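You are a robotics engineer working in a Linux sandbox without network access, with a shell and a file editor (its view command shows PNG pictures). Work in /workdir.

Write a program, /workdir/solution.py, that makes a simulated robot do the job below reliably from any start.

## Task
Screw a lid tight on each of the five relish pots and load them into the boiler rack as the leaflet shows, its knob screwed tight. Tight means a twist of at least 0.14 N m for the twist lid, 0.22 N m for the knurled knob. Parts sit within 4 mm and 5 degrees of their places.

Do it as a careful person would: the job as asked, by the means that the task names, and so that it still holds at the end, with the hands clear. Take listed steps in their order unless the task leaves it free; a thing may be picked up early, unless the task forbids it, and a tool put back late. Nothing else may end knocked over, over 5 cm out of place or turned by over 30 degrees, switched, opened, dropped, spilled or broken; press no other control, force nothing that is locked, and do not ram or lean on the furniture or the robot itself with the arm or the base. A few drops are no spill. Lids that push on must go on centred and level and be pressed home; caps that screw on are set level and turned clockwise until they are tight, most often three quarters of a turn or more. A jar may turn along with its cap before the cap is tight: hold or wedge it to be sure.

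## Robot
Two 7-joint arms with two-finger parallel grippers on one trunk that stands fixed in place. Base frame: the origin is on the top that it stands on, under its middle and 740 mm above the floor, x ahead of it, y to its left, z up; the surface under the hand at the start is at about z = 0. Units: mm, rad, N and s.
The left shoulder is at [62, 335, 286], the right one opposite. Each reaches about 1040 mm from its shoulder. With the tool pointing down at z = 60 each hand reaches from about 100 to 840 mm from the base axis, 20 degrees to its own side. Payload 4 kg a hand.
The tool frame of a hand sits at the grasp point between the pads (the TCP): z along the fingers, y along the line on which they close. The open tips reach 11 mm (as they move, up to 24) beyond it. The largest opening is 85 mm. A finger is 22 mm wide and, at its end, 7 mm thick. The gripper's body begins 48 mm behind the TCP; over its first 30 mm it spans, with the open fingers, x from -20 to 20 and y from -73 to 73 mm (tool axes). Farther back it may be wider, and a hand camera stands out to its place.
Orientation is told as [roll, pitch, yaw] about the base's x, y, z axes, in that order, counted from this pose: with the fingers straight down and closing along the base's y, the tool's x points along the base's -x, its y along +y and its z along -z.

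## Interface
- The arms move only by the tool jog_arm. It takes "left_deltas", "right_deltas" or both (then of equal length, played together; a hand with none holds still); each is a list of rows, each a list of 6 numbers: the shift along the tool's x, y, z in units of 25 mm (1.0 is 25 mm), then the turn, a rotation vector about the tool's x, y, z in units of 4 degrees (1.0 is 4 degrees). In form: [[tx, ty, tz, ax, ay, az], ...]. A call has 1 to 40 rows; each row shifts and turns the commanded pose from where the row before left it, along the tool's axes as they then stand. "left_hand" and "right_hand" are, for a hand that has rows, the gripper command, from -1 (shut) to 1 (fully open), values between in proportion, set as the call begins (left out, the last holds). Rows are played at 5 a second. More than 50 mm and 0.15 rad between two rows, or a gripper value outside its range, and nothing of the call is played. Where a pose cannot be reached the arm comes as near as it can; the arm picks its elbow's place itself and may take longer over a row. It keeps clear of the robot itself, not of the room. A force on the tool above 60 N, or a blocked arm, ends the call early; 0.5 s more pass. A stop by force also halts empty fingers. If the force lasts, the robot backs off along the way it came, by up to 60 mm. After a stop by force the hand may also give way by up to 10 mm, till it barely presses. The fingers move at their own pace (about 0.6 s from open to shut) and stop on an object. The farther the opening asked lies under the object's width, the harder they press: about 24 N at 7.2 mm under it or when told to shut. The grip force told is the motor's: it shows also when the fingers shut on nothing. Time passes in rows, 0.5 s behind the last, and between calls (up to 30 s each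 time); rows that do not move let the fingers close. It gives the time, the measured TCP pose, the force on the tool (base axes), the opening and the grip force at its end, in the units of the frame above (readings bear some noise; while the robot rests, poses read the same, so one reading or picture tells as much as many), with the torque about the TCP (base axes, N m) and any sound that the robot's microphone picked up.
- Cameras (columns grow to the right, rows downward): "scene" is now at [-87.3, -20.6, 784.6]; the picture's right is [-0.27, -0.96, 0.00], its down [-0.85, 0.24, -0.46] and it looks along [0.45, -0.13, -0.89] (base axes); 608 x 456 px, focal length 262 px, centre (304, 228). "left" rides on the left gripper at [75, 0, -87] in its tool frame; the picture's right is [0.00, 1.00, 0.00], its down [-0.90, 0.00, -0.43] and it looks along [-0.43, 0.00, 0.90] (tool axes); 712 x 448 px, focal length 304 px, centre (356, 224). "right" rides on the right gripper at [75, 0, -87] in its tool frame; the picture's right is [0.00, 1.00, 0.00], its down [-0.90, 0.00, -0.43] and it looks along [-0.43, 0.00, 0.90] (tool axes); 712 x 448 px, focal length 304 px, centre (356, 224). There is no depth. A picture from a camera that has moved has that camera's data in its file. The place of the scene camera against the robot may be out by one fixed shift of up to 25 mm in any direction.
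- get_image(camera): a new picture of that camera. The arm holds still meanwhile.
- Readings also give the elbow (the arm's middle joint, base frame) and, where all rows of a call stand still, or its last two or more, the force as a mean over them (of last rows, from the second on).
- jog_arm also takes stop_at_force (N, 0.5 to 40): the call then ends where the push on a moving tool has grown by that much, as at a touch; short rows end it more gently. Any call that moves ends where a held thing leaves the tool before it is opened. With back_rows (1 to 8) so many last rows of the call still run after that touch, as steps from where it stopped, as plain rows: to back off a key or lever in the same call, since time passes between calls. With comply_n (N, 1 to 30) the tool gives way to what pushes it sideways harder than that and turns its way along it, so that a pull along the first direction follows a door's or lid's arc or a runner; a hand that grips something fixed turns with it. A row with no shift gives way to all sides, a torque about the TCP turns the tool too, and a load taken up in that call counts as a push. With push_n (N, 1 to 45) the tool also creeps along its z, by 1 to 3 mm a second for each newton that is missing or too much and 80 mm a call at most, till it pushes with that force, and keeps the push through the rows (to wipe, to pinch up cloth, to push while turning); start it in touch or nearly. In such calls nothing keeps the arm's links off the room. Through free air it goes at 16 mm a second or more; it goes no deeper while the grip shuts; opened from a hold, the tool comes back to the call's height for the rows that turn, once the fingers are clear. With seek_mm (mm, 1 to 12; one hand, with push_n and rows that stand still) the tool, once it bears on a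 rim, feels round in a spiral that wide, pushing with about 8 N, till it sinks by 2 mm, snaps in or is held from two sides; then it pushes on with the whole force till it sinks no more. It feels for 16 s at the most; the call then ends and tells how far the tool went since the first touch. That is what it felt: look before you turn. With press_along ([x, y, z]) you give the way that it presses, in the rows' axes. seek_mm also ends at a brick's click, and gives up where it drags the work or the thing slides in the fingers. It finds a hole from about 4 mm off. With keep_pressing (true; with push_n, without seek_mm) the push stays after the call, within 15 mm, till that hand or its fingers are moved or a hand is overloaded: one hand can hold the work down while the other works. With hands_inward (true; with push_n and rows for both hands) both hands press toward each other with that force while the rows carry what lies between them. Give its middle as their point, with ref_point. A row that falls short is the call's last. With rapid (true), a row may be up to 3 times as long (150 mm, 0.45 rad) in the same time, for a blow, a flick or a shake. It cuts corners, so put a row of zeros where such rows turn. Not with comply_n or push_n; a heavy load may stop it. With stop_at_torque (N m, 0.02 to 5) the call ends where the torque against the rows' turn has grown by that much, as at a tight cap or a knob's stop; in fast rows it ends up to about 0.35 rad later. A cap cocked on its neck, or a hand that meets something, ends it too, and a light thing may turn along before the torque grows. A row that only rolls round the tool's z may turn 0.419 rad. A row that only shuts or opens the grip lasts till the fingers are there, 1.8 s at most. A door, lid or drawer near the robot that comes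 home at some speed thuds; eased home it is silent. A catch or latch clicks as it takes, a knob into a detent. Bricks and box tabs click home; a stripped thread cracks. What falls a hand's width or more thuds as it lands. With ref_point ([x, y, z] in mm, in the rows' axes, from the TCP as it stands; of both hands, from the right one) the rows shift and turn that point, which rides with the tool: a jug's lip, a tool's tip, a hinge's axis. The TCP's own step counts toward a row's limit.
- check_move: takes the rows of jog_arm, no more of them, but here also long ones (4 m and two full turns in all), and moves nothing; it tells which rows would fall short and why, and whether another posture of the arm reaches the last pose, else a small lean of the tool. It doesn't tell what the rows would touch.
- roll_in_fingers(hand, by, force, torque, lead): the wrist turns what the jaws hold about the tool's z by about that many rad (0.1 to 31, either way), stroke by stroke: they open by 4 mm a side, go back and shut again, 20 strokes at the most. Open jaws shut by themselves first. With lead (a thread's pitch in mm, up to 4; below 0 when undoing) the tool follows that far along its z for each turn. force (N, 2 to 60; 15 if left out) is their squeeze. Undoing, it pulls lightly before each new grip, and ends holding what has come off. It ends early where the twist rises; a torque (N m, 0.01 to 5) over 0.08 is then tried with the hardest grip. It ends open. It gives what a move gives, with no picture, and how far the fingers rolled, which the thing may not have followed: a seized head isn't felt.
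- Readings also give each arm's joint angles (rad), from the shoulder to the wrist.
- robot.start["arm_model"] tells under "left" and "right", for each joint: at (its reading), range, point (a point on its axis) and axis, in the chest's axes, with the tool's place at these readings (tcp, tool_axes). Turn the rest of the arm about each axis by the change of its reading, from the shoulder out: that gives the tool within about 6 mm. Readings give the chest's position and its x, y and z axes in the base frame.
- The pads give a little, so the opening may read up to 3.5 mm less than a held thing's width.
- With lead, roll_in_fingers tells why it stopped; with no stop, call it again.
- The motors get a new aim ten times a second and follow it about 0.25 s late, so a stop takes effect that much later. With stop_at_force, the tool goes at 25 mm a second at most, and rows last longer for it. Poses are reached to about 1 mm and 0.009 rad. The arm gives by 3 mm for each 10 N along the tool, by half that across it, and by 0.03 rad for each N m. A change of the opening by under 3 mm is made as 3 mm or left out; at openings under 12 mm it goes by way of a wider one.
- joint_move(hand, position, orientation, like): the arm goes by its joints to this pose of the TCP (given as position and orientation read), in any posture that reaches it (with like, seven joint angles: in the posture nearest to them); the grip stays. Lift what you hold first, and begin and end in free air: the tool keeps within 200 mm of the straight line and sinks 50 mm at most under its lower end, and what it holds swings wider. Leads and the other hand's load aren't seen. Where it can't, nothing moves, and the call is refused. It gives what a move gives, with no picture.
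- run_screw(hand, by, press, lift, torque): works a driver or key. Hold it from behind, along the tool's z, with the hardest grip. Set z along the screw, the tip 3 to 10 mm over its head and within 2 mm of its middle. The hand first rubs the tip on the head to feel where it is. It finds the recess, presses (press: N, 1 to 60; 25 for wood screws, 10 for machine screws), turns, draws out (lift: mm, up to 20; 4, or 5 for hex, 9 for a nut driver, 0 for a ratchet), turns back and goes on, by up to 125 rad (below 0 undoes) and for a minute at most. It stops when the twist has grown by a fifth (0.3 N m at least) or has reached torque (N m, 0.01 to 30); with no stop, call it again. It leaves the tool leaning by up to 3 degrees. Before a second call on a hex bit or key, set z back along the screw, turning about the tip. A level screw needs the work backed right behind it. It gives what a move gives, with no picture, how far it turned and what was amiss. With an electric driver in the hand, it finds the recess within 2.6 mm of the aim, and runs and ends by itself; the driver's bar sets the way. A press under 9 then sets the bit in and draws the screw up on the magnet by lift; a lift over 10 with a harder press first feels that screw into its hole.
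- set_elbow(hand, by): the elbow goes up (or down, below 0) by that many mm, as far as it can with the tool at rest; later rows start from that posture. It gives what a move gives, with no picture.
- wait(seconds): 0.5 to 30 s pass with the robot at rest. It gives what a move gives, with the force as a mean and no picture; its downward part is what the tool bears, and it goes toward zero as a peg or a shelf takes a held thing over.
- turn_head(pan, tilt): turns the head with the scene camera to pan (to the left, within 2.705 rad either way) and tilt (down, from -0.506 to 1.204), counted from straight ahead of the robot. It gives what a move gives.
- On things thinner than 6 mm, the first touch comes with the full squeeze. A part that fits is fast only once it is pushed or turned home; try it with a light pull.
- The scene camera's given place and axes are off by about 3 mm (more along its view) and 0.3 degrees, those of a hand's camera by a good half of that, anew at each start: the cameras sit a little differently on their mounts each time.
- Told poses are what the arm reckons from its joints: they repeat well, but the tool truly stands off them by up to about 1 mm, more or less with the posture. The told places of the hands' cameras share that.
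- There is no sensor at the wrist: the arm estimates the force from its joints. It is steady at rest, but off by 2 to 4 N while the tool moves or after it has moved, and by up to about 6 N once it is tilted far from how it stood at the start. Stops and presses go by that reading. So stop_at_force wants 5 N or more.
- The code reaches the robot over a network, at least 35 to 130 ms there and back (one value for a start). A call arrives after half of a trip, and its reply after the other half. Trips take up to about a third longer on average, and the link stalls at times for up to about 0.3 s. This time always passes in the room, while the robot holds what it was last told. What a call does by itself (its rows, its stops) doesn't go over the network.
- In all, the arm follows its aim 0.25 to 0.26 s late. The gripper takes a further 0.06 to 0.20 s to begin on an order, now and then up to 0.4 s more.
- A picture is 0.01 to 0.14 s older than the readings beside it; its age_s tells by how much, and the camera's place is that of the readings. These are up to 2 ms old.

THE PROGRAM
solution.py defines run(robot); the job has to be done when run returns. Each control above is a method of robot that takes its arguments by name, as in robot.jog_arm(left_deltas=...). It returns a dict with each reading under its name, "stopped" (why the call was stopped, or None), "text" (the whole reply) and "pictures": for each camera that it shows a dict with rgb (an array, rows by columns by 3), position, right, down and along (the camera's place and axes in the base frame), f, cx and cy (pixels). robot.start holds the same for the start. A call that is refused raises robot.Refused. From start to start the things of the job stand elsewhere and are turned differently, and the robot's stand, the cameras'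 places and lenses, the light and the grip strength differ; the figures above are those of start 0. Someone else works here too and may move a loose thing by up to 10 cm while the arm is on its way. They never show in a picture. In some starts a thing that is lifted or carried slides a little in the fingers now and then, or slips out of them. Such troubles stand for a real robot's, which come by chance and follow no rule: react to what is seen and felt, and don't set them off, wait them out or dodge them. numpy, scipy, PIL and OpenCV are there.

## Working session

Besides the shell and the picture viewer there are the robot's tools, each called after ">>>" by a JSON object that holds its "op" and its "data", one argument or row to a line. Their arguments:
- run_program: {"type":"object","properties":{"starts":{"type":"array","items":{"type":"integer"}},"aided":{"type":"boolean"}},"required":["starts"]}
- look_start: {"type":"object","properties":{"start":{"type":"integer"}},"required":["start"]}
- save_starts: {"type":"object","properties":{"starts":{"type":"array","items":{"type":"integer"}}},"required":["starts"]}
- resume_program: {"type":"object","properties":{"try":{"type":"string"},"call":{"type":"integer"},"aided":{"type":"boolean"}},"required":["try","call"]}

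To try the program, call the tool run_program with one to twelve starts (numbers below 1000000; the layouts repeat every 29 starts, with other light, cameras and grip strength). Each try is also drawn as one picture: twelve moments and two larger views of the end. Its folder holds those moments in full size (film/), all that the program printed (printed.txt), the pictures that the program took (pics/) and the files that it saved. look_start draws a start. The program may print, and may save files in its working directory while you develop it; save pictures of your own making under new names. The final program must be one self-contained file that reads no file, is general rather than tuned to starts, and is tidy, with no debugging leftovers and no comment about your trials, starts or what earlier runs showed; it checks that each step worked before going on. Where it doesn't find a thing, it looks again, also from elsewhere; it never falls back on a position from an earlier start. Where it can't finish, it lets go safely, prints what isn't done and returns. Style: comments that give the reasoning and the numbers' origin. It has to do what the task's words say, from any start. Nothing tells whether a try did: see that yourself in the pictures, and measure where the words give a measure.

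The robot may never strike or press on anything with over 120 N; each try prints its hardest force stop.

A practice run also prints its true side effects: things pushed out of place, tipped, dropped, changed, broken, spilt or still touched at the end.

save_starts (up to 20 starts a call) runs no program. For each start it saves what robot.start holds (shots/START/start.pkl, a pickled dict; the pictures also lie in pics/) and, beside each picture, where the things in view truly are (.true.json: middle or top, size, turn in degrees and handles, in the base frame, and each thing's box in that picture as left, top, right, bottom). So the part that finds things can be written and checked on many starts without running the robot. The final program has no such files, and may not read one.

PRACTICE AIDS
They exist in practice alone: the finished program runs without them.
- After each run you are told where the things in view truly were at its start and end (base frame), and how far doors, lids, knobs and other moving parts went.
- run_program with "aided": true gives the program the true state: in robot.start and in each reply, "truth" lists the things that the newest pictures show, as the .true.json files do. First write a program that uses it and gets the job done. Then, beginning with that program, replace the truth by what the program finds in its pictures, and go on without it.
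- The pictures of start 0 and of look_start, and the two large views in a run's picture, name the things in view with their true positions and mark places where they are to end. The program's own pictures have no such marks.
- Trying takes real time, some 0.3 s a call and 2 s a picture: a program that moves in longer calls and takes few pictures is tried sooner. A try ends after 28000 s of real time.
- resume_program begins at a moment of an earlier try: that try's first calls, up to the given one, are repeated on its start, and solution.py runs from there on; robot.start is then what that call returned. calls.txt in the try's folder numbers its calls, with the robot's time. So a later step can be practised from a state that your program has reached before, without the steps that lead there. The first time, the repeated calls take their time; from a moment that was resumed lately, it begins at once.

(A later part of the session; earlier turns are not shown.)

```bash
cd /workdir && cat src/3_room.py && sed -n 1,380p src/4_job.py
```

```text
# ---------------------------------------------------------------------------- the room

# The head's mast as the hand cameras show it: a round foot, a plate over it and a pole that leans back.
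MAST_FOOT = ((0, 0, 50, 42), (0, 0, 40, 92))
MAST = np.array([(x, y, 100, 15) for x in range(-96, 61, 12) for y in (-14, 14)]
                + [(*point, 24) for point in np.linspace((0, 0, 120), (-130, 0, 760), 30)])


def cylinder_gap(spheres, cylinders):
    """The least gap between spheres and cylinders (x, y, radius, top) that stand on the table."""
    if not len(cylinders):
        return np.inf
    cylinders = np.asarray(cylinders, float)
    out = np.linalg.norm(spheres[:, None, :2] - cylinders[:, :2], axis=2) - cylinders[:, 2]
    over = spheres[:, None, 2] - cylinders[:, 3]
    gap = np.where((out > 0) & (over > 0), np.hypot(out, over), np.maximum(out, over))
    return (gap - spheres[:, 3:]).min()


def sphere_gap(a, b):
    return (np.linalg.norm(a[:, None, :3] - b[:, :3], axis=2) - a[:, 3:] - b[:, 3]).min()


class Room:
    """What is known of the surroundings, and the ways through them."""

    def __init__(self, arms):
        self.arms = arms
        self.table = self.leaflet = None
        self.loose = []    # things on the table, the rack among them
        self.loaded = []   # things in the rack
        self.parked = {}   # the spheres of each arm where it rests

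    def rest(self, arm, pose, opening, load=None):
        """Note where this arm keeps still while the other one works."""
        hand, links = arm.spheres(pose, opening, load)
        self.parked[arm] = np.vstack([hand[::3] + [0, 0, 0, 10], links])

    def known(self, kind, things=None):
        return [thing for thing in (self.loose if things is None else things) if thing.kind is kind]

    def gap(self, arm, poses, opening, load=None, ignore=()):
        """The least room that the arm has in these poses, with the other arm parked."""
        bodies = [arm.spheres(pose, opening, load) for pose in poses]
        if any(body is None for body in bodies):
            return -np.inf
        hand, links = (np.vstack(part) for part in zip(*bodies))
        whole = np.vstack([hand, links])
        parts = [(*thing.foot[:2], radius, thing.foot[2] + top)
                 for thing in self.loose + self.loaded
                 if thing not in ignore and not (load and thing is load.thing)
                 for radius, top in thing.kind.solids]
        bases = [(*other.shoulder[:2], 48, 335) for other in self.arms]
        mast = min(cylinder_gap(hand, MAST_FOOT), sphere_gap(whole, MAST))
        rough = [cylinder_gap(hand, bases)]
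        rough += [sphere_gap(whole, spheres) for other, spheres in self.parked.items() if other is not arm]
        if self.leaflet:
            rough.append((self.leaflet.distance(whole[:, :3]) - whole[:, 3]).min())
            rough.append(self.wall_gap(np.vstack([hand, links[links[:, 2] > 520]])))
        # The less well a thing's shape and place are known, the more is kept away from it.
        return min(cylinder_gap(hand, parts), mast - 5, min(rough) - 12)

    def wall_gap(self, spheres):
        """The wall stands at least 30 mm behind that edge of the table which lies behind the leaflet."""
        normal, limit = max(self.table.edges, key=lambda edge: edge[0] @ self.leaflet.back)
        return (limit + 30 - spheres[:, :3] @ normal - spheres[:, 3]).min()

    def exits(self, arm, pose, opening, load):
        """Polar corners over all the parts that the hand gets to from this pose in a straight line.

        It goes straight up, up and towards the shoulder, or up and back along the fingers.
        """
        least = min(self.gap(arm, [pose], opening, load), 4) - 4
        slants = [UP, UP - 0.4 * heading(arm.azimuth(pose.at))]
        slants += [UP - 0.6 * np.sign(pose.lean) * heading(pose.yaw)] if abs(pose.lean) > 0.1 else []
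        for shift in [0 * UP] + [rise * slant for rise in (40, 80, 120, 180, 260) for slant in slants]:
            if (self.overhead(arm, pose.moved(shift), opening, load)
                    and self.gap(arm, line(pose, pose.moved(shift), 15.0), opening, load) > least):
                yield arm.polar(pose.moved(shift))

    @staticmethod
    def overhead(arm, pose, opening, load):
        body = arm.spheres(pose, opening, load)
        return body is not None and (body[0][:, 2] - body[0][:, 3]).min() > STUD_TOP + 10

    def way(self, arm, goal, shunned=()):
        """The polar corners of a clear way to the goal, or None. shunned are ways not to take again.

        It crosses over all the parts, since they may have been moved. An A* search picks the
        crossing, with a wide margin if there is one.
        """
        opening = arm.load.thing.kind.width if arm.load else arm.opening
        first, last = arm.polar(arm.pose), arm.polar(goal)

        def gap(a, b):
            return self.gap(arm, arm.sweep([a, b], 25.0), opening, arm.load)

        def length(a, b):
            return np.linalg.norm((a - b) * [(a[1] + b[1]) / 2, 1, 1, 150, 300])

        starts, ends = (list(self.exits(arm, pose, opening, arm.load)) for pose in (arm.pose, goal))
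        between = product(np.linspace(first[0], last[0], 3), (190, 330, 480, 640), (210, 320, 420),
                          {first[3], 0, last[3]}, {first[4], last[4]})
        corners = starts + ends + [corner for corner in np.array(list(between))
                                   if self.overhead(arm, arm.cartesian(corner), opening, arm.load)]
        taken = {(tuple(a), tuple(b)) for way in shunned for a, b in zip(way[1:-2], way[2:-1])}
        rooms = [self.gap(arm, [arm.cartesian(corner)], opening, arm.load) for corner in corners]
        for margin in (15, 0, -8):
            usable = {index for index, room in enumerate(rooms) if room > margin}
            finals = usable & set(range(len(starts), len(starts + ends)))
            queue = [(0, length(first, corners[index]), [index]) for index in usable if index < len(starts)]
            heapq.heapify(queue)
            for _ in range(400 if finals else 0):
                while queue and queue[0][2][-1] not in usable:
                    heapq.heappop(queue)
                if not queue:
                    break
                _, cost, chain = heapq.heappop(queue)
                here = corners[chain[-1]]
                if len(chain) > 1:
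                    before = corners[chain[-2]]
                    if (tuple(before), tuple(here)) in taken or gap(before, here) <= margin:
                        continue
                if chain[-1] in finals:
                    return [first, *(corners[index] for index in chain), last]
                usable.remove(chain[-1])
                for index in usable:
                    further = cost + length(here, corners[index]) + 40
                    heapq.heappush(queue, (further + 1.5 * length(corners[index], last), further, chain + [index]))
        return None

    def free_places(self, thing):
        """Places on the table with room round them for the thing and a hand, and how much room."""
        places = self.table.grid(25, margin=thing.kind.radius + 30)
        others = [(*other.foot[:2], other.kind.radius) for other in self.loose if other is not thing]
        others = np.array(others + [(*arm.shoulder[:2], 48) for arm in self.arms] + [(10, 0, 65)])
        room = (np.linalg.norm(places[:, None, :2] - others[:, :2], axis=2) - others[:, 2]).min(axis=1)
        room = np.minimum(room, self.leaflet.distance(places)) - thing.kind.radius
        return [(place, space) for place, space in zip(places, room) if space > 20]


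# ---------------------------------------------------------------------------- the job

LEANS = np.radians([0, -10, 12, -20, 24, -30, 34, 42, 50, 58, 65])   # tried in turn until a thing is in reach
RACK_LEAN = radians(25)   # with more lean the camera sees little of the rack, so a stopover is better
LOOK_BACK = 130.0   # from so far behind a grasp the hand camera shows the largest part whole
CLEAR = 185.0       # a hand at this height carries any load over the rack's stud
SPARE = 16.0        # the fingers come down so much wider than the thing; in the rack there is room for half
MISREAD = 3.5       # the pads give, so the opening may read so far from a held thing's width
LIFT = 15.0         # a thing leaves and nears the table straight up and down for so far
LID_STROKE = radians(60)     # the last 24 degrees of the thread, and what the pads give
KNOB_STROKE = radians(225)   # five of the knob's eight flats, so that each grip meets two


@dataclass
class Grasp:
    arm: Arm
    pose: Pose
    merit: float


class Job:
    def __init__(self, robot):
        self.link = Link(robot)
        self.arms = [Arm(self.link, "left"), Arm(self.link, "right")]
        self.room = Room(self.arms)
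        self.eyes = Eyes(self.link, self.room)
        self.parking = {}
        self.rack = self.divider = None
        self.surveyed = self.troubled = False
        self.working = self.arms[0]   # the arm that was last sent somewhere
        self.tried = Counter()        # how often each grasp was chosen: a repeat counts against it

    def placed(self, kind):
        return self.room.known(kind, self.room.loaded)

    def to_do(self):
        """The steps that are still due, in the leaflet's order; what the rack and the hand hold decides."""
        held = self.working.load and self.working.load.thing
        closed, knob = self.placed(CLOSED_POT), self.placed(KNOB)
        steps = [(self.troubled, "clearing up", self.recover),
                 (not self.surveyed, "finding the parts", self.begin),
                 (not self.divider, "setting the divider", self.set_divider),
                 (not (self.divider and self.divider.done), "turning the divider", self.turn_divider),
                 (held and not held.done, "tightening a lid", self.tighten_lid),
                 (held, "putting a closed pot back", self.seat_pot),
                 (len(self.placed(POT) + closed) < POT.count, "setting the pots", self.set_pot),
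                 (not all(pot.done for pot in closed), "lifting a pot to tighten its lid", self.lift_out),
                 (len(closed) < POT.count, "setting the lids", self.set_lid),
                 (not self.placed(DISC), "setting the disc", self.set_disc),
                 (not knob, "setting the knob", self.set_knob),
                 (not (knob and knob[0].done), "tightening the knob", self.tighten_knob)]
        return [(name, step) for due, name, step in steps if due]

    # ------------------------------------------------------------------ moving about

    def travel(self, arm, goal):
        """Park the other arm, then take a clear way to the goal."""
        self.park(self.other(arm))
        self.working = arm
        self.take_way(arm, goal)

    def take_way(self, arm, goal):
        shunned = []
        while len(shunned) < 6 and (way := self.room.way(arm, goal, shunned)):
            poses = arm.sweep(way, 28.0 if arm.load else 40.0)[1:]
            if arm.can_follow(poses):
                arm.follow(poses)
                arm.lift_elbow()
                if np.linalg.norm(arm.at - goal.at) > 4:
                    arm.go(goal)
                return
            shunned.append(way)
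        raise Trouble(f"no clear way for the {arm.name} arm")

    def other(self, arm):
        return self.arms[arm is self.arms[0]]

    def park(self, arm):
        if np.linalg.norm(arm.at - self.parking[arm].at) > 10:
            self.take_way(arm, self.parking[arm])

    @staticmethod
    def aloft(arm, outward, distance=380.0, lean=0.0):
        """A pose high over the leaflet, so many degrees to the arm's own side."""
        azimuth = arm.side * radians(outward)
        return Pose(arm.shoulder + distance * heading(azimuth), azimuth, lean).level(400)

    # ------------------------------------------------------------------ finding things

    def look(self, arm):
        """Take a picture with this hand, and check the hold on its load."""
        picture = self.eyes.from_hand(arm)
        if not arm.load:
            return picture
        kind = arm.load.thing.kind
        if abs(arm.width - kind.width) > MISREAD or not self.eyes.measure_load(picture, arm):
            raise Trouble(f"the {kind.name} has slipped in the fingers")
        # The divider hides little: the rack shows through its rings.
        return picture if kind is DIVIDER else picture.without([hull(arm.carried())])

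    def look_at_rack(self, arm):
        picture, expected = self.look(arm), self.rack.foot
        if not self.eyes.measure_rack(picture, self.rack):
            raise Trouble("the rack does not show")
        if apart(self.rack.foot, expected) > 12:
            raise Trouble("the rack has been moved")
        return picture

    def begin(self):
        """Find the table, the leaflet and the parts, and true up the hand cameras on the rack."""
        for arm in self.arms:
            # Straight up first; turned inwards, the hand is then clear of a wall on either side.
            arm.go(arm.pose.level(400))
        for arm in sorted(self.arms, key=lambda arm: arm.side * arm.at[1], reverse=True):
            arm.unwind(self.aloft(arm, -10))
        from_head, from_hands = [self.eyes.from_head(pan) for pan in HEAD_PANS], []
        for arm in self.arms:
            from_hands.append(self.look(arm))
            arm.go(self.aloft(arm, -10, 560, radians(35)))
            from_hands.append(self.look(arm))
            arm.go(self.aloft(arm, -10))
        self.eyes.map_room(from_head, from_hands)
        for arm in self.arms:
            for pose in (self.aloft(arm, 25), self.aloft(arm, 10), self.aloft(arm, 0, 280), self.aloft(arm, -10, 280)):
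                self.parking[arm] = pose
                if self.room.wall_gap(arm.spheres(pose, WIDE_OPEN)[0]) > 30:
                    break
            self.room.rest(arm, self.parking[arm], WIDE_OPEN)
        self.search({kind: kind.count for kind in KINDS})
        if not self.room.known(RACK):
            raise Trouble("no rack in sight")
        self.rack = self.room.known(RACK)[0]
        for arm in self.arms:
            self.true_up(arm)
        self.surveyed = True

    def search(self, wanted):
        """Look from further places until so many loose parts of each kind are known."""
        def complete():
            return all(len(self.room.known(kind)) >= count for kind, count in wanted.items())

        for pan in HEAD_PANS:
            if self.surveyed and not complete():
                self.eyes.update(self.eyes.from_head(pan))
        for (distance, lean), outward, arm in product(((420, 0), (600, 25), (280, 0), (760, 45)),
                                                      (-40, 30, -10, -75), self.arms):
            if complete():
                return
            pose = self.aloft(arm, outward, distance, radians(lean)).level(330)
            if self.room.gap(arm, [pose], WIDE_OPEN) > 10 and self.room.way(arm, pose):
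                self.travel(arm, pose)
                self.eyes.update(self.look(arm))
        self.eyes.refuted = []

    def true_up(self, arm):
        """Look at the rack from two opposite sides: the camera's own error changes sign between them."""
        pictures = []
        for _ in range(6):
            pose = Pose(self.rack.foot + UP * 175, arm.azimuth(self.rack.foot) + radians(80 if pictures else -80))
            if self.room.gap(arm, [pose], WIDE_OPEN) < 10:
                return
            self.travel(arm, pose)
            picture = self.look(arm)
            self.eyes.update(picture)
            if not self.eyes.measure_rack(picture, self.rack) or apart(self.rack.foot, pose.at) > 12:
                pictures = []
            elif pictures:
                return self.eyes.calibrate(arm, [*pictures, picture], self.rack)
            else:
                pictures = [picture]
        raise Trouble("could not measure the rack")

    # ------------------------------------------------------------------ picking up and putting down

    def room_at(self, arm, thing, pose):
        """The least gap as the open fingers come up to the thing along their own line."""
        poses = [pose.back(by) for by in (0, 15, 30, 55, 90)]
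        return self.room.gap(arm, poses, thing.kind.width + SPARE, ignore=[thing])

    def grasp(self, arm, thing, foot, lean):
        """The best grasp with this lean on the thing at that place, or None."""
        grasps = []
        for twist in range(-105, 106, 15):
            pose = holding(thing.kind, foot, arm.azimuth(foot) + radians(twist), lean)
            if arm.joints(pose):
                gap = min(self.room_at(arm, thing, pose),
                          self.room.gap(arm, [pose.back(LOOK_BACK)], WIDE_OPEN, ignore=[thing]) - 4)
                # Room beyond 14 mm is no gain; twist, lean and a long reach all cost accuracy.
                cost = abs(twist) * (0.04 + 0.1 * abs(lean)) + 15 * abs(lean) + 0.01 * apart(foot, arm.shoulder)
                if gap > 2:
                    grasps.append(Grasp(arm, pose, min(gap, 14) - cost))
        for grasp in sorted(grasps, key=lambda grasp: -grasp.merit):
            load = Load(thing, grasp.pose.axes.T @ (foot - grasp.pose.at), lean, 0.0)
            if any(True for _ in self.room.exits(arm, grasp.pose.raised(LIFT), thing.kind.width, load)):
                return grasp
        return None

    def plan(self, thing, serves):
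        """The thing, a grasp for it, and a stopover if that hand cannot take it straight in; or None.

        serves(arm, lean) tells whether a hand that holds it so can put it into the rack.
        """
        def key(grasp):
            return thing, grasp.arm, grasp.pose.lean

        def direct(grasp):
            return bool(abs(grasp.pose.lean) < RACK_LEAN and serves(grasp.arm, grasp.pose.lean))

        def worth(grasp):
            return grasp.merit + 40 * direct(grasp) + 2 * (grasp.arm is self.working) - 5 * self.tried[key(grasp)]

        grasps = []
        for arm in self.arms:
            found = (self.grasp(arm, thing, thing.foot, lean) for lean in LEANS)
            grasps += islice(filter(None, found), 3)
        takers = [arm for arm in self.arms if serves(arm, 0.0)]
        for grasp in sorted(grasps, key=worth, reverse=True):
            if not self.room.way(grasp.arm, grasp.pose.back(LOOK_BACK)):
                continue
            stopover = None if direct(grasp) else self.resting_place(thing, grasp.arm, grasp.pose.lean, takers)
            if stopover or serves(grasp.arm, grasp.pose.lean):
                self.tried[key(grasp)] += 1
                return thing, grasp, stopover
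        return None

    def resting_place(self, thing, arm, lean, takers):
        """A free place and yaw where this hand can set the thing down and one of the takers take it."""
        def cost(entry):
            return apart(entry[0], thing.foot) + apart(entry[0], self.rack.foot) - 4 * min(entry[1], 60)

        def well_in_reach(taker, place):
            return 300 < apart(place, taker.shoulder) < 650

        for place, _ in sorted(self.room.free_places(thing), key=cost):
            if any(well_in_reach(taker, place) for taker in takers):
                giving = self.grasp(arm, thing, place, lean)
                if giving and any(self.grasp(taker, thing, place, 0.0) for taker in takers):
                    return place, giving.pose.yaw
        return None

    def fetch(self, kind, serves):
        """Get a thing of that kind into a hand that can put it into the rack; returns that hand."""
        near = self.rack.foot
        for _ in range(8):
            self.search({kind: 1})
            things = sorted(self.room.known(kind), key=lambda thing: apart(thing.foot, near))
            plan = next(filter(None, (self.plan(thing, serves) for thing in things)), None)
            if not plan:
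                # They may be likenesses seen from afar: the next try looks for others.
                self.refute(things)
                raise Trouble(f"no {kind.name} {'can be brought to the rack' if things else 'is in sight'}")
            thing, grasp, stopover = plan
            if not self.pick(grasp, thing):
                near = thing.foot
            elif stopover:
                self.put_down(grasp.arm, *stopover)
                near = stopover[0]
            else:
                return grasp.arm
        raise Trouble(f"could not get hold of a {kind.name}")

    def refute(self, things):
        self.room.loose = [thing for thing in self.room.loose if thing not in things]
        self.eyes.refuted += things

    def pick(self, grasp, thing):
        """Look, grasp and lift. False if the thing was not where it was thought to be."""
        arm, kind, expected = grasp.arm, thing.kind, thing.foot
        arm.opening = WIDE_OPEN
        self.travel(arm, grasp.pose.back(LOOK_BACK))
        picture = self.look(arm)
        self.eyes.update(picture)
        if apart(thing.foot, expected) > 20:
            return False
        if thing not in self.room.loose or not self.eyes.measure(picture, thing):
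            self.refute([thing])
            return False
        pose = holding(kind, thing.foot, grasp.pose.yaw, grasp.pose.lean)
        if self.room_at(arm, thing, pose) < 1:
            return False
        # One more look with the tips just over it, since someone may have moved it meanwhile.
        arm.opening = kind.width + SPARE
        short = min((kind.height - kind.tips + 14) / cos(pose.lean), 60)
        arm.go(pose.back(LOOK_BACK - 30), pose.back(short), within=0.8)
        if not (self.eyes.confirm(self.look(arm), thing) and self.take_hold(arm, thing, pose)):
            arm.opening = kind.width + SPARE
            arm.follow([arm.pose] * 2)
            arm.go(pose.back(90))
            return False
        self.room.loose.remove(thing)
        arm.go(pose.raised(LIFT), step=6)
        return True

    @staticmethod
    def take_hold(arm, thing, pose):
        """Feel the way to the grasp and shut the fingers; False if they meet something or miss the thing."""
        # The force estimate jumps now and then, so a touch counts only if it comes again.
        if arm.feel(pose, 3.5) and arm.feel(pose):
            return False
        arm.grip(0)
        if abs(arm.width - thing.kind.width) > MISREAD:
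            return False
        # The pads have drawn it to the middle between them.
        arm.load = Load(thing, arm.axes.T @ (thing.foot - arm.at) * [1, 0, 1], pose.lean, thing.angle - pose.yaw)
        return True

    def put_down(self, arm, place, yaw):
        self.travel(arm, arm.pose_for(place + UP * (LIFT + 5), yaw))
        self.eyes.measure_load(self.eyes.from_hand(arm), arm)
        for _ in range(3):
            if not arm.feel(arm.pose_for(place - UP * 4, yaw)) or arm.load_foot()[2] < 3:
                break
        thing = self.let_go(arm, SPARE)
        thing.foot[2], thing.blur = 0.0, 3.0
        self.room.loose.append(thing)
        arm.go(arm.pose.back(90))

    def put_aside(self, arm):
        place = self.resting_place(arm.load.thing, arm, arm.load.lean, self.arms)
        if not place:
            raise Trouble(f"no free place for the {arm.load.thing.kind.name}")
        self.put_down(arm, *place)

    @staticmethod
    def let_go(arm, spare):
        thing, arm.load = arm.carried(), None
        arm.grip(thing.kind.width + spare)
        return thing

    # ------------------------------------------------------------------ putting things into the rack

    def reaches(self, arm, kind, foot, yaws, lean=0.0):
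        """Whether the hand has room to hold a thing at this seat, and over it, in all these yaws."""
        poses = [holding(kind, foot, yaw, lean) for yaw in yaws]
        poses += [pose.level(205) for pose in poses]
        # The fingers' way between the loaded parts is fixed by the choice of yaws.
        ignore = self.room.loaded + ([] if kind is POT else [self.rack])
        return self.room.gap(arm, poses, kind.width + SPARE / 2, ignore=ignore) > 3

    def on_post(self, z):
        return self.rack.foot + UP * z

    def spoke(self, foot):
        return atan2(foot[1] - self.rack.foot[1], foot[0] - self.rack.foot[0])

    def across_spoke(self, arm, foot, lean=0.0):
        """A yaw in which the hand can hold a pot in the ring at this place, or None.

        Only fingers that close across the ring's spoke fit between the post and the other pots.
        """
        return next((yaw for yaw in arm.yaws(foot, self.spoke(foot), pi) if self.reaches(arm, POT, foot, [yaw], lean)),
                    None)

    @staticmethod
    def rarest(mine, others):
        """Of the seats that this arm can serve, those that the other one cannot go first."""
        if not mine:
            raise Trouble("no seat is in reach")
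        return min(mine.items(), key=lambda item: item[0] in others)

    def bring(self, arm, seat, yaw, height, back=None):
        """Carry the load over its seat, and measure the rack and the hold there; returns the picture.

        A hand that leans forwards stays back, or its load would hide the seat.
        """
        back = max(0.0, 130 * tan(arm.load.lean)) if back is None else back
        poses = [arm.pose_for(seat, yaw).level(height).moved(-share * back * heading(yaw)) for share in (1, 0.7, 0.4, 0)]
        clear = (pose for pose in poses if self.room.gap(arm, [pose], arm.width, arm.load) > 5)
        self.travel(arm, next(clear, poses[-1]))
        return self.look_at_rack(arm)

    @staticmethod
    def insert(arm, seat, yaw, entry):
        """Lower the load to its seat. entry is the height of its foot where it could first catch."""
        seated, drop = arm.pose_for(seat, yaw), entry - seat[2]
        arm.go(seated.level(arm.at[2]), seated.raised(drop + 7), within=0.6)
        for attempt in range(4):
            if attempt:
                arm.press(8, seek_mm=2 + attempt)
            arm.feel(arm.pose.raised(seat[2] - 3 - arm.load_foot()[2]))
```

```bash
cd /workdir && sed -n 380,732p src/4_job.py && cat src/9_dev.py
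```

```text
            arm.feel(arm.pose.raised(seat[2] - 3 - arm.load_foot()[2]))
            # The foot's height is known to a mm or two; the more often the seek finds it held, the more is allowed.
            if arm.load_foot()[2] - seat[2] < max(min(drop / 2, 6), 1.2 * attempt):
                return
        raise Trouble(f"the {arm.load.thing.kind.name} does not go down to its seat")

    def leave(self, arm, seat, spare):
        """Let go of the seated load, draw back and see that it stays; returns it."""
        thing = replace(self.let_go(arm, spare), foot=seat)
        self.room.loaded.append(thing)
        arm.go(arm.pose.level(CLEAR))
        picture = self.look_at_rack(arm)
        if not self.eyes.confirm(picture, thing):
            self.room.loaded.remove(thing)
            raise Trouble(f"the {thing.kind.name} does not show in its place")
        return thing

    def set_divider(self):
        def serves(arm, lean):
            yaws = arm.azimuth(self.rack.foot) + np.array([-FIFTH, 0, FIFTH]) / 2
            return self.reaches(arm, DIVIDER, self.on_post(PLATE_TOP), yaws, lean)

        arm = self.fetch(DIVIDER, serves)
        picture = self.bring(arm, self.on_post(PLATE_TOP), arm.azimuth(self.rack.foot), CLEAR + 5)
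        self.eyes.measure_holes(picture, self.rack)
        yaw = arm.yaws(self.rack.foot, self.rack.angle + RING_TO_HOLES - arm.load.angle, FIFTH)[0]
        # Its hub is 10 mm over its feet, so it meets the stud when they are that far below the tip.
        self.insert(arm, self.on_post(PLATE_TOP), yaw, entry=STUD_TOP - 10)
        self.divider = self.leave(arm, self.on_post(PLATE_TOP), SPARE)

    def turn_divider(self):
        """The round hub may have turned in the fingers: check the rings' angle, and put it right."""
        arm = self.working
        for attempt in range(4):
            self.eyes.measure_holes(self.look_at_rack(arm), self.rack)
            miss = wrap(self.rack.angle + RING_TO_HOLES - self.divider.angle, FIFTH)
            # 4 mm are allowed, of which the pots' play takes 1.5; a degree is one more.
            if abs(miss) < radians(1 + attempt / 3):
                self.divider.done = True
                return
            pose = holding(DIVIDER, self.divider.foot, arm.pose.yaw, arm.pose.lean)
            arm.opening = DIVIDER.width + SPARE
            arm.go(pose.level(arm.at[2]), pose.raised(STUD_TOP - DIVIDER.tips), within=0.8)
            if not self.take_hold(arm, self.divider, pose):
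                raise Trouble("the fingers have missed the hub")
            arm.load = None
            arm.go(holding(DIVIDER, self.divider.foot + UP, pose.yaw + miss, pose.lean))
            self.divider.angle += miss
            arm.grip(DIVIDER.width + SPARE)
            arm.go(arm.pose.level(CLEAR))
        raise Trouble("the divider's rings do not stand as the leaflet shows")

    def empty_rings(self, arm, lean):
        """The empty rings that the hand can serve, each with a yaw."""
        yaws = {ring: self.across_spoke(arm, self.divider.ring(ring), lean) for ring in range(POT.count)
                if not self.pot_in(ring)}
        return {ring: yaw for ring, yaw in yaws.items() if yaw is not None}

    def pot_in(self, ring):
        pots = self.placed(POT) + self.placed(CLOSED_POT)
        return next((pot for pot in pots if apart(pot.foot, self.divider.ring(ring)) < POT.radius), None)

    def set_pot(self):
        if CLOSED_POT not in self.eyes.sought:
            self.fetch(POT, self.empty_rings)
        elif not self.free_jammed_pot():
            self.fetch(CLOSED_POT, self.empty_rings)
        self.seat_pot()

    def free_jammed_pot(self):
        """A closed pot that has fallen onto its ring may jam there askew: take it off. False if none shows."""
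        arm = self.working
        seat = next(self.divider.ring(ring) for ring in range(POT.count) if not self.pot_in(ring))
        arm.opening = CLOSED_POT.width + SPARE
        self.travel(arm, Pose(seat - CAMERA_AHEAD * heading(arm.azimuth(seat)), arm.azimuth(seat)).level(CLEAR + 25))
        lid = self.eyes.find_raised_lid(self.look_at_rack(arm), seat)
        if lid is None:
            return False
        # It leans over the edge of its foot that has caught on the ring, 65 mm under the lid's middle.
        way, tilt = atan2(*(lid - seat)[1::-1]), asin(min(apart(lid, seat) / 60, 0.6))
        lid[2] = RING_TOP - POT.radius * sin(tilt) + 65 * cos(tilt)
        pot = Thing(CLOSED_POT, lid - 65 * (heading(way) * sin(tilt) + UP * cos(tilt)))
        # Upright fingers that close across its lean stay over the other lids.
        tips = max(lid[2] - 8, LID_HOME + LID.height + 2)
        for yaw in arm.yaws(lid, way, pi):
            pose = Pose(lid, yaw).level(tips + tip_reach(CLOSED_POT.width))
            if self.room.gap(arm, [pose], arm.opening) > 0:
                self.travel(arm, pose.level(CLEAR))
                arm.go(pose.raised(30), within=0.8)
                if self.take_hold(arm, pot, pose):
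                    arm.load.lean = tilt * np.sign(cos(yaw - way))
                    arm.go(pose.raised(40), step=8)
                    return True
        raise Trouble("the fingers have missed the pot that has jammed in its ring")

    def seat_pot(self):
        arm = self.working
        ring, yaw = self.rarest(self.empty_rings(arm, arm.load.lean), self.empty_rings(self.other(arm), 0.0))
        self.bring(arm, self.divider.ring(ring), yaw, CLEAR - 28 + arm.load.thing.kind.tips)
        seat = self.divider.ring(ring)
        self.insert(arm, seat, yaw + wrap(self.spoke(seat) - yaw, pi), entry=RING_TOP)
        self.leave(arm, seat, SPARE / 2)
        self.eyes.sought = KINDS

    # ------------------------------------------------------------------ the lids

    def strokes(self, arm):
        """The open pots that the hand can serve, each with the first and last yaw of a stroke.

        The thread is half a turn long: the stroke takes nearly all of that if there is room.
        It ends with the fingers along or across the spoke, where they can open between the lids.
        """
        found = {}
        for pot, stroke in product(self.placed(POT), np.radians([170, 125, 80])):
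            foot = pot.foot + UP * (LID_HOME - PLATE_TOP)
            for middle in arm.yaws(foot, self.spoke(foot) + stroke / 2, pi / 2, radians(135) - stroke / 2):
                yaws = np.linspace(middle + stroke / 2, middle - stroke / 2, 8)
                if pot not in found and self.reaches(arm, LID, foot, yaws):
                    found[pot] = yaws[0], yaws[-1]
        return found

    def set_lid(self):
        arm = self.fetch(LID, lambda arm, lean: not lean and self.strokes(arm))
        pot, (first, last) = self.rarest(self.strokes(arm), self.strokes(self.other(arm)))
        # The pot has 1.5 mm of play in its ring, so the lid is aimed at the pot itself.
        if not self.eyes.measure(self.bring(arm, pot.foot, first, CLEAR + 20), pot, reach=4):
            raise Trouble("the open pot does not show in its ring")
        self.insert(arm, pot.foot + UP * (LID_STARTS - PLATE_TOP), first, entry=PLATE_TOP + POT.height)
        arm.press(6)
        arm.load, pot.kind = None, CLOSED_POT
        arm.spin(first - last, radians(8), push_n=6)
        arm.ease()
        arm.grip(LID.width + SPARE / 2)
        arm.go(arm.pose.level(CLEAR))

    def meetings(self, arm):
        """Where this hand can hold out a closed pot: the pot's foot, its first pose, and the other hand's.

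        The other hand points straight away from its shoulder, which keeps its wrist untwisted.
        """
        helper = self.other(arm)
        for distance, inward in product((665, 710, 755), (62, 70, 54, 46, 38, 30)):
            yaw = -helper.side * radians(inward)
            foot = (helper.shoulder + distance * heading(yaw)) * [1, 1, 0] + UP * 160
            stroke = [holding(CLOSED_POT, foot, yaw + side * LID_STROKE / 2, 0.0) for side in (1, -1)]
            if (all(abs(pose.yaw - arm.azimuth(foot)) < radians(130) for pose in stroke)
                    and self.room.gap(arm, stroke, WIDE_OPEN) > 10):
                yield foot, stroke[0], Pose(foot + UP * 22, yaw, radians(85)).back(6)

    def lift_out(self):
        """In its ring a pot spins at about 0.1 N m, and no second hand has room there: lift it by its lid."""
        pot = next(pot for pot in self.placed(CLOSED_POT) if not pot.done)
        for arm in (self.working, self.other(self.working)):
            yaw = self.across_spoke(arm, pot.foot)
            if yaw is not None and any(self.meetings(arm)):
                break
        else:
            raise Trouble("no hand can take the closed pot")
        arm.opening = CLOSED_POT.width + SPARE / 2
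        self.travel(arm, holding(CLOSED_POT, pot.foot, yaw, 0.0).level(CLEAR + 5))
        if not self.eyes.measure(self.look_at_rack(arm), pot, reach=4):
            raise Trouble("the lid does not show on its pot")
        pose = holding(CLOSED_POT, pot.foot, yaw, 0.0)
        arm.go(pose.level(arm.at[2]), pose.raised(24), within=0.8)
        if not self.take_hold(arm, pot, pose):
            raise Trouble("the fingers have missed the lid")
        self.room.loaded.remove(pot)
        arm.go(pose.raised(40), step=8)
        arm.go(pose.level(CLEAR + 30))

    def tighten_lid(self):
        """Hold the pot with the other hand, and twist the lid until that hand feels that it is tight."""
        arm, helper = self.working, self.other(self.working)
        meeting = next(self.meetings(arm), None)
        if not meeting:
            raise Trouble("the hands cannot meet")
        foot, first, hold = meeting
        self.travel(arm, first)
        self.look(arm)
        arm.go(arm.pose_for(foot, first.yaw), within=0.8)
        self.room.rest(arm, arm.pose, CLOSED_POT.width, arm.load)
        helper.opening = WIDE_OPEN
        try:
            self.take_way(helper, hold.back(85))
            try:
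                helper.go(hold, step=12, within=1.0)
                self.twist_lid(arm, helper)
            finally:
                helper.grip(WIDE_OPEN)
                helper.go(helper.pose.back(85))
            self.park(helper)
        except Trouble:
            self.park(helper)
            raise
        finally:
            self.room.rest(arm, self.parking[arm], WIDE_OPEN)

    @staticmethod
    def twist_lid(arm, helper):
        """Hold the pot and turn the lid in small steps until it is tight.

        0.14 N m are asked for, but the resting helper's reading of the twist may be off by 0.3.
        A reading of 0.6 leaves no doubt. A weak grip slips before that; then the strokes go on
        until they have covered the whole thread.
        """
        slack = helper.twist
        helper.grip(0)
        if helper.width < POT.width / 2:
            # The lid has come up alone. It is set down from the fingertips' height.
            arm.load = Load(Thing(LID, arm.at), np.array([0, 0, tip_reach(LID.width) + 3]), 0.0, 0.0)
            raise Trouble("the lid's thread has not taken")
        if abs(helper.width - POT.width) > MISREAD:
            raise Trouble("the second hand has no hold on the pot")
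        felt = 0.0
        for stroke, step in product(range(3), (12, 3, 3, 3, 3, 3, 3, 6, 6, 6, 6, 6)):
            if stroke and step == 12:
                arm.grip(CLOSED_POT.width + SPARE / 2)
                arm.spin(-LID_STROKE, radians(20))
                arm.grip(0)
            arm.spin(radians(step), radians(3))
            felt = max(felt, slack - helper.twist)
            if felt > 0.6:
                break
        if felt < 0.25:
            raise Trouble("the lid does not get tight")
        arm.load.thing.done = True

    # ------------------------------------------------------------------ the disc and the knob

    def set_disc(self):
        def serves(arm, lean):
            return self.reaches(arm, DISC, self.on_post(POST_TOP), [arm.azimuth(self.rack.foot)], lean)

        arm = self.fetch(DISC, serves)
        yaw = arm.azimuth(self.rack.foot)
        # The disc leaves the camera a band of 15 degrees; from this far back the band crosses the stud.
        self.bring(arm, self.rack.foot, yaw, 260, back=95 + 200 * tan(arm.load.lean))
        self.insert(arm, self.on_post(POST_TOP), yaw, entry=STUD_TOP)
        self.leave(arm, self.on_post(POST_TOP), SPARE)

    def set_knob(self):
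        def serves(arm, lean):
            yaws = arm.azimuth(self.rack.foot) + np.linspace(-KNOB_STROKE, KNOB_STROKE, 7) / 2
            return not lean and self.reaches(arm, KNOB, self.on_post(KNOB_HOME), yaws)

        arm = self.fetch(KNOB, serves)
        yaw = arm.azimuth(self.rack.foot) + KNOB_STROKE / 2
        self.bring(arm, self.rack.foot, yaw, CLEAR + 10)
        self.insert(arm, self.on_post(KNOB_STARTS), yaw, entry=STUD_TOP)
        arm.press(5)
        arm.spin(KNOB_STROKE, radians(8), push_n=5)
        arm.ease()
        # If the thread has taken, the rack's 21 N hold the hand back from a pull of 7 mm.
        seated, knob = arm.pose, arm.carried()
        arm.feel(seated.raised(7))
        if arm.at[2] > seated.at[2] + 5:
            raise Trouble("the knob's thread has not taken")
        self.let_go(arm, 12)
        self.room.loaded.append(replace(knob, foot=knob.foot * [1, 1, 0] + UP * (KNOB_STARTS - KNOB_PITCH / 2)))

    def tighten_knob(self):
        """Stroke by stroke until the twist rises. Past that point it grows by 0.05 N m a degree.

        The torque's reading jumps while the arm moves, so a stop alone proves nothing. The knob is
        tight when a stroke gets nowhere and the reading drops by well over the 0.22 N m that are
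        asked for as the resting hand lets go.
        """
        arm, knob = self.working, self.placed(KNOB)[0]
        for _ in range(18):
            flats = (arm.azimuth(knob.foot) + KNOB_STROKE / 2 + 0.1 - arm.pose.yaw) // (pi / 4)
            start = holding(KNOB, knob.foot, arm.pose.yaw + flats * pi / 4, 0.0)
            if flats:
                arm.spin(arm.pose.yaw - start.yaw, radians(20))
            arm.lift_elbow()
            arm.go(start.level(arm.at[2]), start)
            arm.grip(0)
            if abs(arm.width - KNOB.width) > MISREAD:
                raise Trouble("the fingers have missed the knob")
            stroke = start.yaw - arm.azimuth(knob.foot) + KNOB_STROKE / 2
            if arm.spin(stroke, radians(10), stop_at_torque=0.3):
                arm.spin(radians(5), radians(1.5))
            held, turned = arm.twist, start.yaw - arm.pose.yaw
            arm.grip(KNOB.width + 12)
            if turned < radians(45) and held - arm.twist > 0.35:
                knob.done = True
                return arm.go(arm.pose.level(CLEAR + 15))
            knob.foot[2] = max(knob.foot[2] - KNOB_PITCH * turned / (2 * pi), KNOB_HOME)
        raise Trouble("the knob does not get tight")

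    # ------------------------------------------------------------------ when a step fails

    def recover(self):
        """Raise the hand, set down what it holds, and see anew what is where."""
        arm = self.working
        closed = arm.load and arm.load.thing.kind is CLOSED_POT
        if closed:
            self.eyes.sought = (RACK, DISC, DIVIDER, POT, CLOSED_POT, LID, KNOB)
        if arm.load and arm.width < arm.load.thing.kind.width - 8:
            arm.load = None
        if not arm.load and not arm.opening:
            arm.grip(min(arm.width + SPARE / 2, WIDE_OPEN))
        if arm.at[2] < CLEAR - 5:
            arm.go(arm.pose.level(CLEAR))
        if arm.load:
            # Only a closed pot that is still held well goes on as it is.
            if not closed or arm.load.lean or not self.eyes.measure_load(self.eyes.from_hand(arm), arm):
                self.put_aside(arm)
        elif self.surveyed and not self.placed(KNOB):
            arm.grip(WIDE_OPEN)
            self.eyes.update(self.look(arm))
        if self.divider and self.divider.done and not self.placed(DISC) and not arm.load:
            self.take_stock()
        self.troubled = False

    def take_stock(self):
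        """See what is in the rack: a pot may have fallen back into its ring, or stayed behind without its lid."""
        arm = min(self.arms, key=lambda arm: abs(apart(arm.shoulder, self.rack.foot) - 450))
        self.travel(arm, Pose(self.rack.foot, arm.azimuth(self.rack.foot)).level(CLEAR + 15))
        picture = self.look_at_rack(arm)
        for ring, kind in product(range(POT.count), (POT, CLOSED_POT)):
            known, seen = self.pot_in(ring), Thing(kind, self.divider.ring(ring))
            if (not known or known.kind is not kind) and self.eyes.measure(picture, seen, reach=4):
                self.room.loaded = [thing for thing in self.room.loaded if thing is not known] + [seen]
        if all(map(self.pot_in, range(POT.count))):
            self.eyes.sought = KINDS
        disc = Thing(DISC, self.on_post(POST_TOP))
        if self.eyes.confirm(picture, disc):
            self.room.loaded.append(disc)

    def finish(self):
        """Leave both hands empty and clear of the work."""
        try:
            if self.working.load:
                self.put_aside(self.working)
            for arm in self.parking:
                self.park(arm)
        except Trouble as trouble:
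            print(f"drawing back: {trouble}")


def run(robot):
    job, failures = Job(robot), Counter()
    # A step that has failed eight times will not get better; clearing up still comes first.
    while (steps := job.to_do()) and failures[steps[0][0]] < 8:
        name, step = steps[0]
        try:
            step()
        except Trouble as trouble:
            print(f"{name}: {trouble}")
            failures[name] += 1
            job.troubled = True
    job.finish()
    print("Not done: " + ", ".join(name for name, _ in steps) if steps else "The rack is loaded.")


# ======== development logging ========
import json as _json, time as _time, traceback as _tb
_SHORT={'boiler rack':'R','ring divider':'V','relish pot':'P','twist lid':'L','clamp disc':'D','knurled knob':'K'}
_KIND={'rack':'R','divider':'V','pot':'P','closed pot':'P','lid':'L','disc':'D','knob':'K'}
class _Proxy:
    def __init__(s,robot):
        s._r=robot; s.start=robot.start; s.Refused=robot.Refused; s.n=0; s.log=open('log.txt','w'); s.pics=open('pics.jsonl','w'); s.job=None; s.last=robot.start; s.step=''; s.truth=None
    def say(s,*a): print(*a,file=s.log); s.log.flush()
    def __getattr__(s,name):
        def f(**k):
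            who='/'.join(x.name for x in _tb.extract_stack()[:-1] if x.name not in ('call','play','follow','f','run','attempt','<module>','_run','<lambda>','_run_module_as_main','_run_code','take','shot','from_hand','main'))[-60:]
            try: o=getattr(s._r,name)(**k)
            except s.Refused as e:
                s.say('REFUSED',name,who,e); raise
            s.n+=1
            if name=='get_image':
                c=k['camera']; p=o['pictures'][c]; arm=[a for a in s.job.arms if a.name==c]
                ld=arm[0].load if arm else None; s.truth=o.get('truth')
                rec=dict(n=s.n,step=s.step,who=who,cam=c,position=np.array(p['position']).tolist(),truth=o.get('truth'),
                  read={q:np.array(s.last[c+'_'+q]).tolist() for q in ('position','orientation','grip_width')} if arm else None,
                  load=dict(kind=ld.thing.kind.name,offset=ld.offset.tolist(),lean=float(ld.lean),angle=float(ld.angle)) if ld else None,
                  things=[(t.kind.name,t.foot.tolist(),float(t.angle),t in s.job.room.loaded) for t in s.job.room.loose+s.job.room.loaded])
                print(_json.dumps(rec),file=s.pics); s.pics.flush(); s.say(s.n,'PIC',c,who)
            elif name=='check_move':
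                if 'every row is in reach' not in o['text']: s.say(s.n,'CHECK',who,o['text'][:300].replace('\n',' | '))
            else:
                s.last=o
                h=k.get('hand') or ('left' if 'left_deltas' in k else 'right')
                ex=[l for l in o['text'].split('\n') if not l.startswith(('left_','right_','chest','clock','head','stopped')) and 'joints allow' not in l]
                opt={a:b for a,b in k.items() if 'deltas' not in a and a not in('hand','like','orientation','position','press_along')}
                rows=np.array(k.get(h+'_deltas',[[0]*6])).sum(0)*[25,25,25,4,4,4]
                tr=''; g='left' if h=='right' else 'right'
                if o.get('truth') and (o[h+'_position'][2]<145 or 'tighten_lid' in who):
                    tr=' '.join('%s(%d,%d,%d y%d t%d)'%(_SHORT[t['name']],*t['centre'][:2],t['foot_top_z'][0],t['yaw'],t['tilt']) for t in o['truth'] if t['name'] in _SHORT and (apart(t['centre'],o[h+'_position'])<25))
                s.say(s.n,o['clock'],h[0],name[:5] if name!='jog_arm' else '',who[-34:],'dz%.0f a%.0f'%(rows[2],rows[5]),{a:round(b,2) for a,b in opt.items()} or '',o[h+'_position'],'F',o[h+'_wrist_force'],'Tz',o[h+'_ft_torque'][2],*(['other',o[g+'_wrist_force'],o[g+'_ft_torque'][2]] if 'tighten_lid' in who else []),'w',o[h+'_grip_width'],o[h+'_gripper_force'],'q',np.round(o[h+'_joint angles'],1).tolist(),('STOP '+o['stopped'][:110]) if o['stopped'] else '',ex or '',tr)
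            return o
        return f
def _dump(j):
    T=lambda t:(t.kind.name,t.foot.tolist(),float(t.angle),float(t.blur),t.done)
    r=j.room
    return dict(table=[list(map(float,r.table.low)),list(map(float,r.table.high))],leaflet=[r.leaflet.front.tolist(),atan2(r.leaflet.back[1],r.leaflet.back[0])],loose=list(map(T,r.loose)),loaded=list(map(T,r.loaded)),
      shifts={k:v.tolist() for k,v in j.eyes.shifts.items()},sought=[k.name for k in j.eyes.sought],troubled=j.troubled,working=j.working.name,
      parking={a.name:(p.at.tolist(),p.yaw) for a,p in j.parking.items()},opening={a.name:a.opening for a in j.arms},
      load=(T(j.working.load.thing),j.working.load.offset.tolist(),float(j.working.load.lean),float(j.working.load.angle)) if j.working.load else None)
def _save(j,n):
    if j.surveyed:
        with open('states.jsonl','a') as f: print(_json.dumps(dict(n=n,**_dump(j))),file=f)
def _load(j,d):
    K={k.name:k for k in(*KINDS,CLOSED_POT)}; T=lambda t:Thing(K[t[0]],np.array(t[1]),*t[2:]); r=j.room
    r.table=Table(*d['table']); r.leaflet=Leaflet(np.array(d['leaflet'][0]),d['leaflet'][1]); r.loose=list(map(T,d['loose'])); r.loaded=list(map(T,d['loaded']))
    for k,v in d['shifts'].items(): j.eyes.shifts[k]=np.array(v)
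    j.eyes.sought=KINDS if 'closed pot' not in d['sought'] else tuple(K[k] for k in d['sought']); j.troubled=d['troubled']; j.surveyed=True; j.rack=r.known(RACK)[0]; j.divider=(j.placed(DIVIDER) or [None])[0]
    for a in j.arms:
        j.parking[a]=Pose(np.array(d['parking'][a.name][0]),d['parking'][a.name][1]); r.rest(a,j.parking[a],WIDE_OPEN); a.opening=a.opening_sent=d['opening'][a.name]
        if a.name==d['working']:
            j.working=a
            if d['load']: a.load=Load(T(d['load'][0]),np.array(d['load'][1]),*d['load'][2:])
_run=run
def run(robot):
    import builtins
    px=_Proxy(robot); t0=_time.time()
    init,todo=Job.__init__,Job.to_do
    def i2(self,r):
        px.job=self; init(self,r)
        if '_STATE' in globals(): _load(self,_STATE)
    def t2(self):
        steps=todo(self)
        if steps:
            px.step=steps[0][0]; px.say('=====',px.step,'call',px.n,'real %.0f cpu %.0f'%(_time.time()-t0,_time.process_time()))
            _save(self,px.n)
            if px.n>globals().get('_LIMIT',1e9): raise SystemExit
        return steps
    Job.__init__,Job.to_do=i2,t2
    mr,ml,me=Eyes.measure_rack,Eyes.measure_load,Eyes.measure
    def near(kind,foot):
        c=[t for t in (px.truth or []) if _SHORT.get(t['name'])==_KIND[kind.name]]
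        if not c: return ''
        t=min(c,key=lambda t:apart(t['centre'],foot)); f=np.array([*t['centre'][:2],t['foot_top_z'][0]])
        if kind is DIVIDER: f=f-6.3*heading(radians(t['yaw']-90))
        return 'err %s yaw %.1f tilt %.1f'%((foot-f).round(1).tolist(),t['yaw'],t['tilt'])
    def mr2(self,picture,rack):
        f=rack.foot; ok=mr(self,picture,rack); px.say('    RACK',ok,np.round(self.dbg[0],2).tolist(),'moved',(rack.foot-f).round(1).tolist()[:2],near(RACK,rack.foot)); return ok
    def ml2(picture,arm):
        f=arm.load_foot(); ok=ml(picture,arm); px.say('    LOAD',arm.load.thing.kind.name,ok,'slid',(arm.load_foot()-f).round(1).tolist(),near(arm.load.thing.kind,arm.load_foot())); return ok
    def me2(picture,thing,reach=8.0):
        f=thing.foot; ok=me(picture,thing,reach); px.say('    MEAS',thing.kind.name,ok,'like %.2f'%picture.likeness(thing.kind,np.array([*thing.foot,thing.angle]),0.3),'moved',(thing.foot-f).round(1).tolist()[:2],near(thing.kind,thing.foot)); return ok
    Eyes.measure_rack,Eyes.measure_load,Eyes.measure=mr2,staticmethod(ml2),staticmethod(me2)
    def pr(*a,**k):
        if 'file' not in k:
            px.say('>>>',*a)
            if a and str(a[0]).isupper(): return
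        builtins.print(*a,**k)
    globals()['print']=pr
    try: _run(px)
    except SystemExit: pass
    except Exception:
        px.say(_tb.format_exc()); raise
    px.say('===== end call',px.n,'real %.0f cpu %.0f'%(_time.time()-t0,_time.process_time()))
    if px.last.get('truth') is not None:
        o=robot.get_image(camera='scene')
        px.say('END',' '.join('%s(%d,%d,%d y%d t%d)'%(_SHORT[t['name']],*t['centre'][:2],t['foot_top_z'][0],t['yaw'],t['tilt']) for t in o['truth'] if t['name'] in _SHORT))
```

>>> {"op": "resume_program", "data": {
  "try": "024_start27",
  "call": 366,
  "aided": true
}}

```text
start 27: the program ran to its end; ended at 902 s after 110 calls; force stops 0; side effects: sk twist0 is still touched; picture: runs/025_start27/film.png
truly, at the start (base frame, mm): boiler rack middle [275.0, -17.0, 52.0], turned -97.0 degrees; ring divider middle [444.0, -432.0, 26.0], turned 129.0 degrees; relish pot middle [382.0, 208.0, 34.0], turned -89.0 degrees; relish pot middle [263.0, 148.0, 34.0], turned -80.0 degrees; relish pot middle [160.0, 308.0, 34.0], turned 108.0 degrees; relish pot middle [294.0, 292.0, 34.0], turned 100.0 degrees; relish pot middle [495.0, 245.0, 34.0], turned -122.0 degrees; clamp disc middle [464.0, 392.0, 9.0], turned 25.0 degrees; twist lid middle [225.0, -339.0, 6.0], turned 179.0 degrees; twist lid middle [149.0, -273.0, 6.0], turned -85.0 degrees; twist lid middle [263.0, -180.0, 6.0], turned -108.0 degrees; twist lid middle [400.0, -199.0, 6.0], turned -76.0 degrees; twist lid middle [96.0, -73.0, 6.0], turned -108.0 degrees; knurled knob middle [431.0, -108.0, 17.0], turned 166.0 degrees; leaflet middle [638.0, -30.0, 133.0], turned -94.0 degrees
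truly, at the end (base frame, mm): boiler rack middle [275.0, -16.0, 52.0], turned -97.0 degrees; ring divider middle [274.0, -11.0, 30.0], turned -171.0 degrees; relish pot middle [221.0, -9.0, 38.0], turned -67.0 degrees; relish pot middle [266.0, 39.0, 38.0], turned -107.0 degrees; relish pot middle [372.0, 258.0, 194.0], turned 166.0 degrees; relish pot middle [251.0, -66.0, 38.0], turned 8.0 degrees; relish pot middle [315.0, -56.0, 38.0], turned -74.0 degrees; clamp disc middle [464.0, 392.0, 9.0], turned 25.0 degrees; twist lid middle [372.0, 258.0, 225.0], turned 145.0 degrees; twist lid middle [315.0, -56.0, 69.0], turned -76.0 degrees; twist lid middle [266.0, 39.0, 69.0], turned -134.0 degrees; twist lid middle [251.0, -66.0, 69.0], turned -118.0 degrees; twist lid middle [221.0, -9.0, 69.0], turned 147.0 degrees; knurled knob middle [431.0, -108.0, 17.0], turned 166.0 degrees; leaflet middle [638.0, -30.0, 133.0], turned -94.0 degrees
```

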